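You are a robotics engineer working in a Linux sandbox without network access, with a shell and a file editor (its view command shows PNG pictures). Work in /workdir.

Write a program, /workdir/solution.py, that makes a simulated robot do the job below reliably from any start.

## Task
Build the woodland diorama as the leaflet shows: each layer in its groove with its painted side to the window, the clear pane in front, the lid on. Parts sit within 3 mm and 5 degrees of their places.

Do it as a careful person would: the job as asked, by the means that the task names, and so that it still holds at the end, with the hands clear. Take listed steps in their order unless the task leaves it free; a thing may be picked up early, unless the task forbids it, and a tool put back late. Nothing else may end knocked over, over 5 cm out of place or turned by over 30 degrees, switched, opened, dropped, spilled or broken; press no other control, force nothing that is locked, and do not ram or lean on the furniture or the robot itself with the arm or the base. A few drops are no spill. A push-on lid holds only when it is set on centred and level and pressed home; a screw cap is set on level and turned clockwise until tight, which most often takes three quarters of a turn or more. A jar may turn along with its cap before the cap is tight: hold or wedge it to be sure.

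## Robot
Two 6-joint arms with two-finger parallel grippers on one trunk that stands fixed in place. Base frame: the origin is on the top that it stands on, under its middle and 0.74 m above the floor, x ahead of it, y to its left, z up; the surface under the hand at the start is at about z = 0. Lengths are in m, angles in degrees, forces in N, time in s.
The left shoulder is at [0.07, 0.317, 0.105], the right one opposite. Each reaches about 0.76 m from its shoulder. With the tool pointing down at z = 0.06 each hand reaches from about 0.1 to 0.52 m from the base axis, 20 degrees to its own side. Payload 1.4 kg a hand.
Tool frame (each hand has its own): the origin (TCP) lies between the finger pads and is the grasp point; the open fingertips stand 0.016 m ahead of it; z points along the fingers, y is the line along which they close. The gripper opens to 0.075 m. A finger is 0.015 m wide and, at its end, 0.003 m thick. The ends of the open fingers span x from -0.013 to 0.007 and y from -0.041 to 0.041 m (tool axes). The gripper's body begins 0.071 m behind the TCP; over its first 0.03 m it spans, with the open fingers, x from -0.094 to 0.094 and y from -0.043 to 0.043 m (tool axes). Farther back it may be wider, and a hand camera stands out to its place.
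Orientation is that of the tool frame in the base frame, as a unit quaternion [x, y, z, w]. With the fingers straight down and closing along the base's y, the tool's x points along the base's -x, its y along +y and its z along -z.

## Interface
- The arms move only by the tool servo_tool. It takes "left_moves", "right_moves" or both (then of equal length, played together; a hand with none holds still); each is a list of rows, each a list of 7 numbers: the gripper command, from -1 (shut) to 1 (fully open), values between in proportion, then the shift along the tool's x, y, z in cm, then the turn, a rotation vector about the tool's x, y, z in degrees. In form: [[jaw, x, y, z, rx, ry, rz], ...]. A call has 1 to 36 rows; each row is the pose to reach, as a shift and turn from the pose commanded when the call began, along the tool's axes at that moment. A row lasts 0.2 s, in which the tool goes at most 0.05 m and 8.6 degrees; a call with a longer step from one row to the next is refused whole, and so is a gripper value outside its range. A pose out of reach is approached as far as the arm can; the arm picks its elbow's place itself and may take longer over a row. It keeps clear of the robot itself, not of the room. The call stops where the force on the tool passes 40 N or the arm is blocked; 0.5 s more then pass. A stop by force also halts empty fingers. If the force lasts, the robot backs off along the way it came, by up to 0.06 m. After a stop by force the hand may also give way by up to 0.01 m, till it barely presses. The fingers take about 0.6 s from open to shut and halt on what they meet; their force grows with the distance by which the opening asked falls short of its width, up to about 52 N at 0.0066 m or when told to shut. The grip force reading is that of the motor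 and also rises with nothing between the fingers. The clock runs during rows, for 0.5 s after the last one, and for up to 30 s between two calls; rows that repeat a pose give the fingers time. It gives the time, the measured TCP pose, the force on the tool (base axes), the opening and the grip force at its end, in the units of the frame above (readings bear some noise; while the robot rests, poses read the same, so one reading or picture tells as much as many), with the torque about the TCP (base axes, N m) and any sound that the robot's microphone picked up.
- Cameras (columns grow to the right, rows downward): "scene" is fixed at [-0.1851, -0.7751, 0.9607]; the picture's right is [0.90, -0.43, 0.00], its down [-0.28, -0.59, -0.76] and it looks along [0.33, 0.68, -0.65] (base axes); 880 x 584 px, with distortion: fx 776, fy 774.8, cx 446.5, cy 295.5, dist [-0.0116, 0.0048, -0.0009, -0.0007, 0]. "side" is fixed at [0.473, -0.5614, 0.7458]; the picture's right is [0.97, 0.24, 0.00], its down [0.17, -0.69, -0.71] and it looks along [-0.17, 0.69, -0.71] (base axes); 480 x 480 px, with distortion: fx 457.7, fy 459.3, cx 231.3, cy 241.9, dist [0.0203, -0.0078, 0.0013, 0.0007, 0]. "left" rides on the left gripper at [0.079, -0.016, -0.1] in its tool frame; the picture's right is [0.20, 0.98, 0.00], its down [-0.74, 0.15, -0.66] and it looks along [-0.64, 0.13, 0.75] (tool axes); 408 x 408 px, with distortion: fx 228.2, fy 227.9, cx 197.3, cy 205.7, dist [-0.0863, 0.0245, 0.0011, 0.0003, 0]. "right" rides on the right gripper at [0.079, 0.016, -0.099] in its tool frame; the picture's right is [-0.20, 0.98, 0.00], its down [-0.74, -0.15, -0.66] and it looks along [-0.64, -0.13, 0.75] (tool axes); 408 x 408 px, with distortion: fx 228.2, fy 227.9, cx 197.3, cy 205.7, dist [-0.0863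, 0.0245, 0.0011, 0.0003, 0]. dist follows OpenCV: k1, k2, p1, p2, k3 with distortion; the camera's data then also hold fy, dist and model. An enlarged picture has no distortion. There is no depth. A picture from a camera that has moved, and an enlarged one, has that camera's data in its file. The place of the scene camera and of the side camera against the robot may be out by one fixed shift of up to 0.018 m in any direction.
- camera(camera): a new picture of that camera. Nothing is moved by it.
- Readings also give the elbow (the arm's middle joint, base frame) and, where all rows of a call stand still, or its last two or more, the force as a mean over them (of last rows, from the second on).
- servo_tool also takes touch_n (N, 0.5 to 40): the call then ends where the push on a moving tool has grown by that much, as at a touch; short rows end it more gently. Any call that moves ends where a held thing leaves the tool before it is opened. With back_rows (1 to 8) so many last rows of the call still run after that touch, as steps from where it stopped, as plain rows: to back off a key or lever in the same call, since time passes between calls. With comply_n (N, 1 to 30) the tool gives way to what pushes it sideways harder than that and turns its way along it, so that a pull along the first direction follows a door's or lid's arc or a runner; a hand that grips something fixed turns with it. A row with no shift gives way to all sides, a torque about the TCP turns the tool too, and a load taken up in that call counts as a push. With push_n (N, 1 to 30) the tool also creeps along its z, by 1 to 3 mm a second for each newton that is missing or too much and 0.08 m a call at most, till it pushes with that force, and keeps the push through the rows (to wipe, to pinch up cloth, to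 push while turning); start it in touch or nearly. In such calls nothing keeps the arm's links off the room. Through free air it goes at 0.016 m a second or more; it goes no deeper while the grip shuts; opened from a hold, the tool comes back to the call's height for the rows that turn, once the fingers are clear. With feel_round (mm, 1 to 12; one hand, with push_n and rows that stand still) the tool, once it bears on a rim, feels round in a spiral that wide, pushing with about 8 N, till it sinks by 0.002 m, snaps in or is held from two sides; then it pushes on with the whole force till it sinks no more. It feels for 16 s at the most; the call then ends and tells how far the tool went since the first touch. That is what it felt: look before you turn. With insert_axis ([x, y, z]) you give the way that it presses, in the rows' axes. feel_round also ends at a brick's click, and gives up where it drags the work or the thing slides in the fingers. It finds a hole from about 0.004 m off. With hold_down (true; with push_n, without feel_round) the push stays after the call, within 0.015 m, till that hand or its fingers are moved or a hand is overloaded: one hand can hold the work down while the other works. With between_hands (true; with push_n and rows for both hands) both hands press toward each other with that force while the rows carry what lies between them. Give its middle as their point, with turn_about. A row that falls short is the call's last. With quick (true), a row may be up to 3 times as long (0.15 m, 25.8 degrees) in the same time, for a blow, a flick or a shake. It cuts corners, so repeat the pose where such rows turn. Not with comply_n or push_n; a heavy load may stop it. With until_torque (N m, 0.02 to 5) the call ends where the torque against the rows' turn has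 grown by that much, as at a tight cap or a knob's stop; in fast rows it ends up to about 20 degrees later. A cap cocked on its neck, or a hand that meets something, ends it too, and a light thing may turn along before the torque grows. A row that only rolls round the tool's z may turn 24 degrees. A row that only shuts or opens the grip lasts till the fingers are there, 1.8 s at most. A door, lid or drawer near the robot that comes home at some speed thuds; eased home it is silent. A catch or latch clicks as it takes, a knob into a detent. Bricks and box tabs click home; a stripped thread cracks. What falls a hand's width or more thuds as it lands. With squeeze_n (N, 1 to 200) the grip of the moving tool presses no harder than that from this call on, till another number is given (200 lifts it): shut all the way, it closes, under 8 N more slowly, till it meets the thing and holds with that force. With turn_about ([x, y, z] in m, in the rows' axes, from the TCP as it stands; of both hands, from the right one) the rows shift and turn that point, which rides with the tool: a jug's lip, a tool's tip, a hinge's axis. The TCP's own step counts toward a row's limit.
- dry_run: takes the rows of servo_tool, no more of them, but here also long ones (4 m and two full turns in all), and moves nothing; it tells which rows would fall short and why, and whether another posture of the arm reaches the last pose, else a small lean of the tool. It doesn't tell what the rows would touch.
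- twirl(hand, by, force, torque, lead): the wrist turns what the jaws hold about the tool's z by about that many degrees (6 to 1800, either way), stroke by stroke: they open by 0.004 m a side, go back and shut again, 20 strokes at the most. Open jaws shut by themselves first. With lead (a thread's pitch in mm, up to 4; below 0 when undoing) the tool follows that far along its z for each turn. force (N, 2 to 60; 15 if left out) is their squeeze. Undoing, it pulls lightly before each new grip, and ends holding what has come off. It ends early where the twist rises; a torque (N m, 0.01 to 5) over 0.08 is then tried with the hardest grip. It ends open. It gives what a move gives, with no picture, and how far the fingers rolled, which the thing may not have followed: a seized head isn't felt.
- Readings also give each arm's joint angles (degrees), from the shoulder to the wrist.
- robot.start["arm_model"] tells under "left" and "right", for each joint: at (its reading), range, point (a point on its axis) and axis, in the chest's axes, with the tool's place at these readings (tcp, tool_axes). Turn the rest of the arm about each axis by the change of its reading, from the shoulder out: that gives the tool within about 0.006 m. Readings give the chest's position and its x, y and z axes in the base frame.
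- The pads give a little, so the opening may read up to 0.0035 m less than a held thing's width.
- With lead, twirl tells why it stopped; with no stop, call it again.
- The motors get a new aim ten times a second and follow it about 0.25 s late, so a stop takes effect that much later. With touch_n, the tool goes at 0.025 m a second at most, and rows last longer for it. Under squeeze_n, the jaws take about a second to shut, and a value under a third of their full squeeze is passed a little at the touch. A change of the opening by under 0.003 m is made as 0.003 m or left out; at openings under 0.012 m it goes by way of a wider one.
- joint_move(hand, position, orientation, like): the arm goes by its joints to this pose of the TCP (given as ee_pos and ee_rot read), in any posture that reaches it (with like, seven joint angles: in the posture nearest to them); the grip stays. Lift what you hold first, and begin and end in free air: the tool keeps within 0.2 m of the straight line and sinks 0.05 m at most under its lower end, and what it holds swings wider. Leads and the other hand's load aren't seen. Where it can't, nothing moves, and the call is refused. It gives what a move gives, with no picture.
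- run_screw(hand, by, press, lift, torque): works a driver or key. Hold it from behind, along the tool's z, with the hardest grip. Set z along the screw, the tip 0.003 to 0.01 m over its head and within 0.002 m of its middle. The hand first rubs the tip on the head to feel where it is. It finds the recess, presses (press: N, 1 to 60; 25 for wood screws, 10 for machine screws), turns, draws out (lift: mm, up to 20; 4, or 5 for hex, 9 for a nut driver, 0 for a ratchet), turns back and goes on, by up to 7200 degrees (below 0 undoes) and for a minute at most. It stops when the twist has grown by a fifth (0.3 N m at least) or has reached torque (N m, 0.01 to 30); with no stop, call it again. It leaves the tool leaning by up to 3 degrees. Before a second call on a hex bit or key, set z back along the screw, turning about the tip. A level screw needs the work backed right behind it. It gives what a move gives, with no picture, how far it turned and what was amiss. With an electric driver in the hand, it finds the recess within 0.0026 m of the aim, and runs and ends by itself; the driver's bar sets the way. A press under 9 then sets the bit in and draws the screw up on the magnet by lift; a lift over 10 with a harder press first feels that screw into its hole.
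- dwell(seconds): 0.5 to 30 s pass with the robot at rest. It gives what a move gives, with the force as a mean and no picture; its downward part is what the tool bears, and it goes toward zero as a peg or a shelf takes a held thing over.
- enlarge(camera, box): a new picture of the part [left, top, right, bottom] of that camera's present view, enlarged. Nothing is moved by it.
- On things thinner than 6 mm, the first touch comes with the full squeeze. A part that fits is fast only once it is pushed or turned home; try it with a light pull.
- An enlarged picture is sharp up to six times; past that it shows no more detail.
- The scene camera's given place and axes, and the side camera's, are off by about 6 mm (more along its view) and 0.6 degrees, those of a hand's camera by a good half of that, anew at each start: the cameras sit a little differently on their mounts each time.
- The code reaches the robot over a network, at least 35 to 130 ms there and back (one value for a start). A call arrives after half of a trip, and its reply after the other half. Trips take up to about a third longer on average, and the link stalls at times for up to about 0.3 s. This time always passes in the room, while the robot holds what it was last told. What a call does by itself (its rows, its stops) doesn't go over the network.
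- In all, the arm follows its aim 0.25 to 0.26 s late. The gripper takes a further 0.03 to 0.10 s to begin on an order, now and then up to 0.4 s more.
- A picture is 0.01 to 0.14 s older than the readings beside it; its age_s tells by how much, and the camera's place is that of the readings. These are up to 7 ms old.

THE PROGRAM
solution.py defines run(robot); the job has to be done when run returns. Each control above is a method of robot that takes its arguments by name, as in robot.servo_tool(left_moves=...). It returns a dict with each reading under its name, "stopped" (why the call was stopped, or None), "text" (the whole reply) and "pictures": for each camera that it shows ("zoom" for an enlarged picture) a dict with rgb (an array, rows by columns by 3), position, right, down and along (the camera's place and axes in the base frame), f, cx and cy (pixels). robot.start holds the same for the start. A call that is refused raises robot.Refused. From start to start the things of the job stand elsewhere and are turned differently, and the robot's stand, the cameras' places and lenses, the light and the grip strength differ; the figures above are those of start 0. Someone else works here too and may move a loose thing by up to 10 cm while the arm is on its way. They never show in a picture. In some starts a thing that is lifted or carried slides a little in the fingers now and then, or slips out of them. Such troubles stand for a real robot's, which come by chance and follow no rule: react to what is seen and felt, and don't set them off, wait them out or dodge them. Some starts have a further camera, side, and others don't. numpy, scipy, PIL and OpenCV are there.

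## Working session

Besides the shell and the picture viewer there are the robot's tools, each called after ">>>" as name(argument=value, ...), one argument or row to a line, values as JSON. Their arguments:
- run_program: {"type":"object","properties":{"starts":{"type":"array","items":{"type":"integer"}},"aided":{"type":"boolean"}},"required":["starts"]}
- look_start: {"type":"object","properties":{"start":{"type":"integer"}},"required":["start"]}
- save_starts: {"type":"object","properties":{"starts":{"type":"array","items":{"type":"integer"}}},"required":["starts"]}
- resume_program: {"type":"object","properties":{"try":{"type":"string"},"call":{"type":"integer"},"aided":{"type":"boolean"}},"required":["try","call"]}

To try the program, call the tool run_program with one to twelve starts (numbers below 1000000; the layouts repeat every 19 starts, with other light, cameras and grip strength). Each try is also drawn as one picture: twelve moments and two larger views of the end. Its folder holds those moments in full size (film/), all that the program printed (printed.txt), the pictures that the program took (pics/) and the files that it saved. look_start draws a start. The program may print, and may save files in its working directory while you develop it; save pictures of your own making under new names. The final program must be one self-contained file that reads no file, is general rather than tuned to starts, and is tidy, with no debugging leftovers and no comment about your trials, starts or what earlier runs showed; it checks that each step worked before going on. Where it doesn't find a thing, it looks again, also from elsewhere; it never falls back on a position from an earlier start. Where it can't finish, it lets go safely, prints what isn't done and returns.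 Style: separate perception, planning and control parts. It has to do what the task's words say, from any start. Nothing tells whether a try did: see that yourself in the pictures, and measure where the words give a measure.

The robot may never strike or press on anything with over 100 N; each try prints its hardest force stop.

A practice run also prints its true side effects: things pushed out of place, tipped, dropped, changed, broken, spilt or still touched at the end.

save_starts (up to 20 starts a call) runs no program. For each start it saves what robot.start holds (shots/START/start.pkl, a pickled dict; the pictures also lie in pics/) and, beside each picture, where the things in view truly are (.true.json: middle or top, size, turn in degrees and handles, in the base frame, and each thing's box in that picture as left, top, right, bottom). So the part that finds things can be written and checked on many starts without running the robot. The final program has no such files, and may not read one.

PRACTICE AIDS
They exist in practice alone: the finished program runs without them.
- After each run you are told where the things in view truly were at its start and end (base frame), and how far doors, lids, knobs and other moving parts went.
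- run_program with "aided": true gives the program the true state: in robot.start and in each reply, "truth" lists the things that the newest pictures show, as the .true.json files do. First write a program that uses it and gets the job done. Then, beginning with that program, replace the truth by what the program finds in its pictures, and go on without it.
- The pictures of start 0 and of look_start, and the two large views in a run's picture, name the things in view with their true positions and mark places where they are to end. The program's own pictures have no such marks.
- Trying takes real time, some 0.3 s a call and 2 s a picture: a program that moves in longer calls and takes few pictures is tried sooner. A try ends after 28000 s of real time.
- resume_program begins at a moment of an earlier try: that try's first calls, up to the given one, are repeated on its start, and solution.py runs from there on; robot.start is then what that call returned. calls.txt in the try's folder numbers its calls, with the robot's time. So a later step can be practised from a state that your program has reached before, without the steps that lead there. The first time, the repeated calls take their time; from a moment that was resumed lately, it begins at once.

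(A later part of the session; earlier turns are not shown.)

>>> run_program(
  starts=[218,219,224,228,229,230,231,233,234,251],
)

```text
start 218: the program ran to its end; ended at 630 s after 341 calls; force stops 0; side effects: none; picture: runs/029_start218/film.png
truly, at the start (base frame, m): diorama case middle [0.342, -0.234, 0.062], turned -84.0 degrees; blue sky layer middle [0.277, 0.084, 0.058], turned -71.0 degrees; purple mountain layer middle [0.15, 0.04, 0.058], turned -71.0 degrees; teal hill layer middle [0.202, -0.495, 0.058], turned -85.0 degrees; green fir layer middle [0.362, 0.114, 0.058], turned -71.0 degrees; yellow fence layer middle [0.235, 0.07, 0.058], turned -71.0 degrees; red toadstool layer middle [0.32, 0.099, 0.058], turned -71.0 degrees; black bough layer middle [0.192, 0.055, 0.058], turned -71.0 degrees; clear pane middle [0.16, -0.499, 0.058], turned -85.0 degrees; skylight lid middle [0.323, -0.485, 0.036], turned -85.0 degrees; lid board middle [0.281, -0.489, 0.014], turned -85.0 degrees; ledger paper pad middle [0.58, 0.31, 0.006], turned -93.0 degrees; layer rack middle [0.256, 0.077, 0.014], turned -71.0 degrees; floral paper pad middle [0.58, -0.575, 0.006], turned -88.0 degrees
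truly, at the end (base frame, m): diorama case middle [0.342, -0.234, 0.062], turned -84.0 degrees; blue sky layer middle [0.412, -0.227, 0.072], turned -84.0 degrees; purple mountain layer middle [0.392, -0.229, 0.072], turned -84.0 degrees; teal hill layer middle [0.372, -0.231, 0.072], turned -85.0 degrees; green fir layer middle [0.352, -0.233, 0.072], turned -84.0 degrees; yellow fence layer middle [0.332, -0.236, 0.072], turned -84.0 degrees; red toadstool layer middle [0.312, -0.237, 0.072], turned -84.0 degrees; black bough layer middle [0.293, -0.24, 0.072], turned -84.0 degrees; clear pane middle [0.272, -0.241, 0.072], turned -84.0 degrees; skylight lid middle [0.341, -0.235, 0.125], turned -84.0 degrees; lid board middle [0.281, -0.489, 0.014], turned -85.0 degrees; diorama leaflet middle [0.56, -0.162, 0.133], turned -90.0 degrees; ledger paper pad middle [0.58, 0.31, 0.006], turned -93.0 degrees; layer rack middle [0.257, 0.077, 0.014], turned -71.0 degrees; floral paper pad middle [0.58, -0.575, 0.006], turned -88.0 degrees
done=9 real=867 cpu=100 calls=341 stopped in row 5 (right hand): held thing left tool; command

start 219: the program ran to its end; ended at 500 s after 274 calls; force stops 0; side effects: none; picture: runs/029_start219/film.png
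truly, at the start (base frame, m): diorama case middle [0.373, 0.131, 0.062], turned -104.0 degrees; blue sky layer middle [0.336, 0.366, 0.058], turned -95.0 degrees; purple mountain layer middle [0.201, 0.378, 0.058], turned -95.0 degrees; teal hill layer middle [0.258, -0.214, 0.058], turned -111.0 degrees; green fir layer middle [0.425, 0.358, 0.058], turned -95.0 degrees; yellow fence layer middle [0.291, 0.37, 0.058], turned -95.0 degrees; red toadstool layer middle [0.38, 0.362, 0.058], turned -95.0 degrees; black bough layer middle [0.246, 0.374, 0.058], turned -95.0 degrees; clear pane middle [0.219, -0.199, 0.058], turned -111.0 degrees; skylight lid middle [0.372, -0.259, 0.036], turned -111.0 degrees; lid board middle [0.333, -0.243, 0.014], turned -111.0 degrees; layer rack middle [0.314, 0.368, 0.014], turned -95.0 degrees; floral paper pad middle [0.63, -0.325, 0.006], turned -88.0 degrees; door lever middle [-0.111, 0.772, 0.281], turned to -0.0 degrees (shut 0.0, open 40.0)
truly, at the end (base frame, m): diorama case middle [0.373, 0.131, 0.062], turned -104.0 degrees; blue sky layer middle [0.441, 0.114, 0.072], turned -104.0 degrees; purple mountain layer middle [0.421, 0.119, 0.072], turned -104.0 degrees; teal hill layer middle [0.403, 0.125, 0.072], turned -104.0 degrees; green fir layer middle [0.383, 0.13, 0.072], turned -104.0 degrees; yellow fence layer middle [0.363, 0.133, 0.072], turned -104.0 degrees; red toadstool layer middle [0.345, 0.139, 0.072], turned -104.0 degrees; black bough layer middle [0.324, 0.143, 0.072], turned -104.0 degrees; clear pane middle [0.305, 0.148, 0.072], turned -104.0 degrees; skylight lid middle [0.372, 0.131, 0.125], turned -104.0 degrees; layer rack middle [0.313, 0.368, 0.014], turned -95.0 degrees; lid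 board middle [0.333, -0.243, 0.014], turned -111.0 degrees; diorama leaflet middle [0.608, 0.179, 0.133], turned -91.0 degrees; floral paper pad middle [0.63, -0.325, 0.006], turned -88.0 degrees; ledger paper pad middle [0.63, 0.56, 0.006], turned -93.0 degrees
truly, parts that move: door lever turns from 0 (shut) to 40 (open) degrees: -0 at the start, -0 to -0 on the way, -0 at the end
done=9 real=676 cpu=78 calls=274

start 224: the program ran to its end; ended at 618 s after 325 calls; force stops 0; side effects: none; picture: runs/029_start224/film.png
truly, at the start (base frame, m): diorama case middle [0.245, 0.119, 0.062], turned -82.0 degrees; blue sky layer middle [0.351, 0.422, 0.058], turned -90.0 degrees; purple mountain layer middle [0.216, 0.422, 0.058], turned -90.0 degrees; teal hill layer middle [0.24, -0.196, 0.058], turned -116.0 degrees; green fir layer middle [0.441, 0.422, 0.058], turned -90.0 degrees; yellow fence layer middle [0.306, 0.422, 0.058], turned -90.0 degrees; red toadstool layer middle [0.396, 0.422, 0.058], turned -90.0 degrees; black bough layer middle [0.261, 0.422, 0.058], turned -90.0 degrees; clear pane middle [0.202, -0.178, 0.058], turned -116.0 degrees; skylight lid middle [0.35, -0.249, 0.036], turned -116.0 degrees; lid board middle [0.312, -0.231, 0.014], turned -116.0 degrees; layer rack middle [0.329, 0.422, 0.014], turned -90.0 degrees; floral paper pad middle [0.63, -0.325, 0.006], turned -88.0 degrees; door lever middle [-0.111, 0.772, 0.281], turned to -0.0 degrees (shut 0.0, open 40.0); diorama leaflet middle [0.619, 0.063, 0.133], turned -89.0 degrees
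truly, at the end (base frame, m): diorama case middle [0.245, 0.119, 0.062], turned -82.0 degrees; blue sky layer middle [0.315, 0.128, 0.072], turned -82.0 degrees; purple mountain layer middle [0.294, 0.125, 0.072], turned -82.0 degrees; teal hill layer middle [0.275, 0.123, 0.072], turned -82.0 degrees; green fir layer middle [0.255, 0.121, 0.072], turned -82.0 degrees; yellow fence layer middle [0.235, 0.119, 0.072], turned -82.0 degrees; red toadstool layer middle [0.215, 0.115, 0.072], turned -82.0 degrees; black bough layer middle [0.195, 0.112, 0.072], turned -82.0 degrees; clear pane middle [0.175, 0.111, 0.072], turned -82.0 degrees; skylight lid middle [0.244, 0.118, 0.125], turned -82.0 degrees; layer rack middle [0.325, 0.415, 0.014], turned -92.0 degrees; lid board middle [0.312, -0.231, 0.014], turned -116.0 degrees; floral paper pad middle [0.63, -0.325, 0.006], turned -88.0 degrees; ledger paper pad middle [0.63, 0.56, 0.006], turned -93.0 degrees; diorama leaflet middle [0.619, 0.063, 0.133], turned -89.0 degrees
truly, parts that move: door lever turns from 0 (shut) to 40 (open) degrees: -0 at the start, -0 to -0 on the way, -0 at the end
done=9 real=815 cpu=97 calls=325 green layer is not where it was expected. | yellow layer is out of reach.

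start 228: the program ran to its end; ended at 514 s after 275 calls; force stops 0; side effects: none; picture: runs/029_start228/film.png
truly, at the start (base frame, m): diorama case middle [0.358, 0.141, 0.062], turned -93.0 degrees; blue sky layer middle [0.339, 0.395, 0.058], turned -103.0 degrees; purple mountain layer middle [0.207, 0.426, 0.058], turned -103.0 degrees; teal hill layer middle [0.258, -0.196, 0.058], turned -106.0 degrees; green fir layer middle [0.426, 0.375, 0.058], turned -103.0 degrees; yellow fence layer middle [0.295, 0.406, 0.058], turned -103.0 degrees; red toadstool layer middle [0.383, 0.385, 0.058], turned -103.0 degrees; black bough layer middle [0.251, 0.416, 0.058], turned -103.0 degrees; clear pane middle [0.218, -0.185, 0.058], turned -106.0 degrees; skylight lid middle [0.375, -0.229, 0.036], turned -106.0 degrees; lid board middle [0.335, -0.218, 0.014], turned -106.0 degrees; layer rack middle [0.317, 0.4, 0.014], turned -103.0 degrees; floral paper pad middle [0.63, -0.325, 0.006], turned -88.0 degrees; door lever middle [-0.111, 0.772, 0.281], turned to -0.0 degrees (shut 0.0, open 40.0); diorama leaflet middle [0.633, 0.05, 0.133], turned -90.0 degrees
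truly, at the end (base frame, m): diorama case middle [0.358, 0.141, 0.062], turned -93.0 degrees; blue sky layer middle [0.428, 0.137, 0.072], turned -93.0 degrees; purple mountain layer middle [0.408, 0.14, 0.072], turned -93.0 degrees; teal hill layer middle [0.388, 0.139, 0.072], turned -93.0 degrees; green fir layer middle [0.368, 0.142, 0.072], turned -93.0 degrees; yellow fence layer middle [0.348, 0.141, 0.072], turned -93.0 degrees; red toadstool layer middle [0.328, 0.144, 0.072], turned -93.0 degrees; black bough layer middle [0.308, 0.143, 0.072], turned -93.0 degrees; clear pane middle [0.289, 0.146, 0.072], turned -93.0 degrees; skylight lid middle [0.358, 0.141, 0.125], turned -93.0 degrees; layer rack middle [0.318, 0.4, 0.014], turned -103.0 degrees; lid board middle [0.335, -0.218, 0.014], turned -106.0 degrees; floral paper pad middle [0.63, -0.325, 0.006], turned -88.0 degrees; ledger paper pad middle [0.63, 0.56, 0.006], turned -93.0 degrees; diorama leaflet middle [0.633, 0.05, 0.133], turned -90.0 degrees
truly, parts that move: door lever turns from 0 (shut) to 40 (open) degrees: -0 at the start, -0 to -0 on the way, -0 at the end
done=9 real=695 cpu=81 calls=275

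start 229: the program ran to its end; ended at 647 s after 358 calls; force stops 0; side effects: none; picture: runs/029_start229/film.png
truly, at the start (base frame, m): diorama case middle [0.3, 0.125, 0.062], turned -66.0 degrees; blue sky layer middle [0.333, 0.415, 0.058], turned -97.0 degrees; purple mountain layer middle [0.199, 0.431, 0.058], turned -97.0 degrees; teal hill layer middle [0.269, -0.213, 0.058], turned -96.0 degrees; green fir layer middle [0.423, 0.404, 0.058], turned -97.0 degrees; yellow fence layer middle [0.289, 0.42, 0.058], turned -97.0 degrees; red toadstool layer middle [0.378, 0.409, 0.058], turned -97.0 degrees; black bough layer middle [0.244, 0.426, 0.058], turned -97.0 degrees; clear pane middle [0.228, -0.209, 0.058], turned -96.0 degrees; skylight lid middle [0.391, -0.226, 0.036], turned -96.0 degrees; lid board middle [0.349, -0.222, 0.014], turned -96.0 degrees; layer rack middle [0.311, 0.418, 0.014], turned -97.0 degrees; floral paper pad middle [0.63, -0.325, 0.006], turned -88.0 degrees; diorama leaflet middle [0.622, 0.05, 0.133], turned -89.0 degrees
truly, at the end (base frame, m): diorama case middle [0.3, 0.125, 0.062], turned -66.0 degrees; blue sky layer middle [0.364, 0.154, 0.072], turned -66.0 degrees; purple mountain layer middle [0.346, 0.145, 0.072], turned -66.0 degrees; teal hill layer middle [0.327, 0.138, 0.072], turned -66.0 degrees; green fir layer middle [0.309, 0.128, 0.072], turned -66.0 degrees; yellow fence layer middle [0.292, 0.121, 0.072], turned -66.0 degrees; red toadstool layer middle [0.273, 0.112, 0.072], turned -66.0 degrees; black bough layer middle [0.255, 0.105, 0.072], turned -66.0 degrees; clear pane middle [0.236, 0.097, 0.072], turned -66.0 degrees; skylight lid middle [0.299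, 0.125, 0.125], turned -66.0 degrees; layer rack middle [0.311, 0.418, 0.014], turned -97.0 degrees; lid board middle [0.349, -0.222, 0.014], turned -96.0 degrees; floral paper pad middle [0.63, -0.325, 0.006], turned -88.0 degrees; ledger paper pad middle [0.63, 0.56, 0.006], turned -93.0 degrees
done=9 real=872 cpu=96 calls=358 purple layer is out of reach.

start 230: the program ran to its end; ended at 523 s after 288 calls; force stops 0; side effects: none; picture: runs/029_start230/film.png
truly, at the start (base frame, m): diorama case middle [0.261, -0.261, 0.062], turned -119.0 degrees; blue sky layer middle [0.265, 0.12, 0.058], turned -87.0 degrees; purple mountain layer middle [0.13, 0.114, 0.058], turned -87.0 degrees; teal hill layer middle [0.151, -0.528, 0.058], turned -92.0 degrees; green fir layer middle [0.355, 0.125, 0.058], turned -87.0 degrees; yellow fence layer middle [0.22, 0.118, 0.058], turned -87.0 degrees; red toadstool layer middle [0.31, 0.122, 0.058], turned -87.0 degrees; black bough layer middle [0.175, 0.116, 0.058], turned -87.0 degrees; clear pane middle [0.109, -0.527, 0.058], turned -92.0 degrees; skylight lid middle [0.273, -0.533, 0.036], turned -92.0 degrees; diorama leaflet middle [0.519, -0.247, 0.133], turned -93.0 degrees; ledger paper pad middle [0.53, 0.26, 0.006], turned -93.0 degrees; layer rack middle [0.243, 0.119, 0.014], turned -87.0 degrees; lid board middle [0.231, -0.532, 0.014], turned -92.0 degrees; floral paper pad middle [0.53, -0.625, 0.006], turned -88.0 degrees
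truly, at the end (base frame, m): diorama case middle [0.261, -0.261, 0.062], turned -119.0 degrees; blue sky layer middle [0.323, -0.294, 0.072], turned -119.0 degrees; purple mountain layer middle [0.305, -0.285, 0.072], turned -119.0 degrees; teal hill layer middle [0.288, -0.275, 0.072], turned -119.0 degrees; green fir layer middle [0.27, -0.265, 0.072], turned -119.0 degrees; yellow fence layer middle [0.253, -0.257, 0.072], turned -119.0 degrees; red toadstool layer middle [0.235, -0.245, 0.072], turned -119.0 degrees; black bough layer middle [0.218, -0.237, 0.072], turned -119.0 degrees; clear pane middle [0.199, -0.228, 0.072], turned -119.0 degrees; skylight lid middle [0.261, -0.261, 0.125], turned -119.0 degrees; diorama leaflet middle [0.519, -0.247, 0.133], turned -93.0 degrees; ledger paper pad middle [0.53, 0.26, 0.006], turned -93.0 degrees; lid board middle [0.231, -0.532, 0.014], turned -92.0 degrees; layer rack middle [0.243, 0.119, 0.014], turned -87.0 degrees; floral paper pad middle [0.53, -0.625, 0.006], turned -88.0 degrees
done=9 real=723 cpu=75 calls=288

start 231: the program ran to its end; ended at 462 s after 263 calls; force stops 0; side effects: none; picture: runs/029_start231/film.png
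truly, at the start (base frame, m): diorama case middle [0.274, 0.119, 0.062], turned -62.0 degrees; blue sky layer middle [0.36, 0.37, 0.058], turned -86.0 degrees; purple mountain layer middle [0.226, 0.361, 0.058], turned -86.0 degrees; teal hill layer middle [0.258, -0.228, 0.058], turned -79.0 degrees; green fir layer middle [0.45, 0.376, 0.058], turned -86.0 degrees; yellow fence layer middle [0.315, 0.367, 0.058], turned -86.0 degrees; red toadstool layer middle [0.405, 0.373, 0.058], turned -86.0 degrees; black bough layer middle [0.27, 0.364, 0.058], turned -86.0 degrees; clear pane middle [0.217, -0.236, 0.058], turned -79.0 degrees; skylight lid middle [0.378, -0.205, 0.036], turned -79.0 degrees; lid board middle [0.337, -0.213, 0.014], turned -79.0 degrees; layer rack middle [0.338, 0.368, 0.014], turned -86.0 degrees; floral paper pad middle [0.63, -0.325, 0.006], turned -88.0 degrees; door lever middle [-0.111, 0.772, 0.281], turned to -0.0 degrees (shut 0.0, open 40.0)
truly, at the end (base frame, m): diorama case middle [0.274, 0.119, 0.062], turned -62.0 degrees; blue sky layer middle [0.336, 0.151, 0.072], turned -62.0 degrees; purple mountain layer middle [0.318, 0.142, 0.072], turned -62.0 degrees; teal hill layer middle [0.301, 0.132, 0.072], turned -62.0 degrees; green fir layer middle [0.283, 0.124, 0.072], turned -62.0 degrees; yellow fence layer middle [0.265, 0.114, 0.072], turned -62.0 degrees; red toadstool layer middle [0.247, 0.106, 0.072], turned -62.0 degrees; black bough layer middle [0.23, 0.095, 0.072], turned -62.0 degrees; clear pane middle [0.212, 0.086, 0.072], turned -62.0 degrees; skylight lid middle [0.273, 0.12, 0.125], turned -62.0 degrees; layer rack middle [0.338, 0.368, 0.014], turned -86.0 degrees; lid board middle [0.337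, -0.213, 0.014], turned -79.0 degrees; diorama leaflet middle [0.618, 0.158, 0.133], turned -93.0 degrees; floral paper pad middle [0.63, -0.325, 0.006], turned -88.0 degrees; ledger paper pad middle [0.63, 0.56, 0.006], turned -93.0 degrees
truly, parts that move: door lever turns from 0 (shut) to 40 (open) degrees: -0 at the start, -0 to -0 on the way, -0 at the end
done=9 real=605 cpu=77 calls=263

start 233: the program ran to its end; ended at 526 s after 290 calls; force stops 0; side effects: none; picture: runs/029_start233/film.png
truly, at the start (base frame, m): diorama case middle [0.275, -0.209, 0.062], turned -79.0 degrees; blue sky layer middle [0.294, 0.157, 0.058], turned -82.0 degrees; purple mountain layer middle [0.16, 0.138, 0.058], turned -82.0 degrees; teal hill layer middle [0.191, -0.445, 0.058], turned -98.0 degrees; green fir layer middle [0.383, 0.17, 0.058], turned -82.0 degrees; yellow fence layer middle [0.249, 0.151, 0.058], turned -82.0 degrees; red toadstool layer middle [0.338, 0.163, 0.058], turned -82.0 degrees; black bough layer middle [0.205, 0.145, 0.058], turned -82.0 degrees; clear pane middle [0.149, -0.439, 0.058], turned -98.0 degrees; skylight lid middle [0.311, -0.462, 0.036], turned -98.0 degrees; diorama leaflet middle [0.577, -0.165, 0.133], turned -88.0 degrees; ledger paper pad middle [0.58, 0.31, 0.006], turned -93.0 degrees; layer rack middle [0.272, 0.154, 0.014], turned -82.0 degrees; lid board middle [0.27, -0.456, 0.014], turned -98.0 degrees; floral paper pad middle [0.58, -0.575, 0.006], turned -88.0 degrees
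truly, at the end (base frame, m): diorama case middle [0.275, -0.209, 0.062], turned -79.0 degrees; blue sky layer middle [0.344, -0.196, 0.072], turned -79.0 degrees; purple mountain layer middle [0.324, -0.199, 0.072], turned -79.0 degrees; teal hill layer middle [0.304, -0.203, 0.072], turned -79.0 degrees; green fir layer middle [0.285, -0.206, 0.072], turned -79.0 degrees; yellow fence layer middle [0.265, -0.21, 0.072], turned -79.0 degrees; red toadstool layer middle [0.246, -0.215, 0.072], turned -79.0 degrees; black bough layer middle [0.226, -0.218, 0.072], turned -79.0 degrees; clear pane middle [0.206, -0.223, 0.072], turned -79.0 degrees; skylight lid middle [0.275, -0.21, 0.125], turned -79.0 degrees; lid board middle [0.27, -0.456, 0.014], turned -98.0 degrees; layer rack middle [0.272, 0.154, 0.014], turned -82.0 degrees; diorama leaflet middle [0.577, -0.165, 0.133], turned -88.0 degrees; ledger paper pad middle [0.58, 0.31, 0.006], turned -93.0 degrees; floral paper pad middle [0.58, -0.575, 0.006], turned -88.0 degrees
done=9 real=713 cpu=73 calls=290

start 234: the program ran to its end; ended at 482 s after 273 calls; force stops 0; side effects: none; picture: runs/029_start234/film.png
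truly, at the start (base frame, m): diorama case middle [0.365, 0.133, 0.062], turned -93.0 degrees; blue sky layer middle [0.355, 0.412, 0.058], turned -103.0 degrees; purple mountain layer middle [0.224, 0.443, 0.058], turned -103.0 degrees; teal hill layer middle [0.253, -0.211, 0.058], turned -109.0 degrees; green fir layer middle [0.443, 0.391, 0.058], turned -103.0 degrees; yellow fence layer middle [0.312, 0.423, 0.058], turned -103.0 degrees; red toadstool layer middle [0.399, 0.401, 0.058], turned -103.0 degrees; black bough layer middle [0.268, 0.432, 0.058], turned -103.0 degrees; clear pane middle [0.213, -0.198, 0.058], turned -109.0 degrees; skylight lid middle [0.369, -0.25, 0.036], turned -109.0 degrees; lid board middle [0.329, -0.237, 0.014], turned -109.0 degrees; floral paper pad middle [0.63, -0.325, 0.006], turned -88.0 degrees; layer rack middle [0.334, 0.417, 0.014], turned -103.0 degrees; door lever middle [-0.111, 0.772, 0.281], turned to -0.0 degrees (shut 0.0, open 40.0)
truly, at the end (base frame, m): diorama case middle [0.365, 0.134, 0.062], turned -93.0 degrees; blue sky layer middle [0.435, 0.13, 0.072], turned -93.0 degrees; purple mountain layer middle [0.415, 0.131, 0.072], turned -93.0 degrees; teal hill layer middle [0.395, 0.131, 0.072], turned -93.0 degrees; green fir layer middle [0.375, 0.133, 0.072], turned -93.0 degrees; yellow fence layer middle [0.355, 0.135, 0.072], turned -93.0 degrees; red toadstool layer middle [0.335, 0.136, 0.072], turned -93.0 degrees; black bough layer middle [0.315, 0.137, 0.072], turned -93.0 degrees; clear pane middle [0.295, 0.139, 0.072], turned -93.0 degrees; skylight lid middle [0.365, 0.134, 0.125], turned -93.0 degrees; layer rack middle [0.334, 0.417, 0.014], turned -103.0 degrees; lid board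 middle [0.329, -0.237, 0.014], turned -109.0 degrees; floral paper pad middle [0.63, -0.325, 0.006], turned -88.0 degrees; diorama leaflet middle [0.632, 0.094, 0.133], turned -90.0 degrees; ledger paper pad middle [0.63, 0.56, 0.006], turned -93.0 degrees
truly, parts that move: door lever turns from 0 (shut) to 40 (open) degrees: -0 at the start, -0 to -0 on the way, -0 at the end
done=9 real=636 cpu=77 calls=273

start 251: the program ran to its end; ended at 977 s after 445 calls; force stops 0; side effects: none; picture: runs/029_start251/film.png
truly, at the start (base frame, m): diorama case middle [0.396, -0.097, 0.082], turned 99.0 degrees; blue sky layer middle [0.304, 0.103, 0.058], turned -105.0 degrees; purple mountain layer middle [0.174, 0.138, 0.058], turned -105.0 degrees; teal hill layer middle [0.226, -0.435, 0.058], turned -87.0 degrees; green fir layer middle [0.392, 0.081, 0.058], turned -105.0 degrees; yellow fence layer middle [0.261, 0.115, 0.058], turned -105.0 degrees; red toadstool layer middle [0.348, 0.092, 0.058], turned -105.0 degrees; black bough layer middle [0.217, 0.126, 0.058], turned -105.0 degrees; clear pane middle [0.184, -0.437, 0.058], turned -87.0 degrees; skylight lid middle [0.348, -0.429, 0.036], turned -87.0 degrees; lid board middle [0.306, -0.431, 0.014], turned -87.0 degrees; ledger paper pad middle [0.58, 0.31, 0.006], turned -93.0 degrees; layer rack middle [0.283, 0.109, 0.014], turned -105.0 degrees; floral paper pad middle [0.58, -0.575, 0.006], turned -88.0 degrees
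truly, at the end (base frame, m): diorama case middle [0.283, -0.145, 0.062], turned -91.0 degrees; blue sky layer middle [0.353, -0.145, 0.072], turned -91.0 degrees; purple mountain layer middle [0.333, -0.145, 0.072], turned -91.0 degrees; teal hill layer middle [0.313, -0.144, 0.072], turned -91.0 degrees; green fir layer middle [0.293, -0.144, 0.072], turned -91.0 degrees; yellow fence layer middle [0.273, -0.145, 0.072], turned -91.0 degrees; red toadstool layer middle [0.253, -0.144, 0.072], turned -91.0 degrees; black bough layer middle [0.233, -0.143, 0.072], turned -91.0 degrees; clear pane middle [0.213, -0.145, 0.072], turned -91.0 degrees; skylight lid middle [0.282, -0.145, 0.125], turned -91.0 degrees; lid board middle [0.306, -0.431, 0.014], turned -87.0 degrees; diorama leaflet middle [0.604, -0.22, 0.133], turned -90.0 degrees; ledger paper pad middle [0.58, 0.31, 0.006], turned -93.0 degrees; layer rack middle [0.283, 0.109, 0.014], turned -105.0 degrees; floral paper pad middle [0.58, -0.575, 0.006], turned -88.0 degrees
done=9 real=1386 cpu=302 calls=445 red layer caught on rim. | clear pane caught on rim.
```

```bash
cd /workdir; ls; ls old; cp -r src old/src_029; wc -l src/*; cat build.sh
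```

```text
build.sh
dev
old
pics
runs
shots
solution.py
src
start0
truths.txt
v
dev0
src0
src_027
src_ctx3
src_ctx4
src_ctx5
src_v1
   131 src/a_geometry.py
   107 src/b_kin.py
   193 src/c_kit.py
    83 src/d_view.py
   262 src/e_edges.py
   212 src/e_fallen.py
   210 src/f_world.py
   159 src/g_eyes.py
   469 src/h_plan.py
   193 src/h_rescue.py
    64 src/h_upright.py
   119 src/i_arms.py
   207 src/j_scout.py
   187 src/k_hands.py
   128 src/l_job.py
  2724 total
#!/bin/sh
# build.sh [debug]: concatenates src/*.py into solution.py
cd /workdir; cat src/*.py > solution.py
if [ "$1" = debug ]; then cat dev/debug.py $2 >> solution.py; fi
python3 -c "import ast;ast.parse(open('/workdir/solution.py').read())"
```

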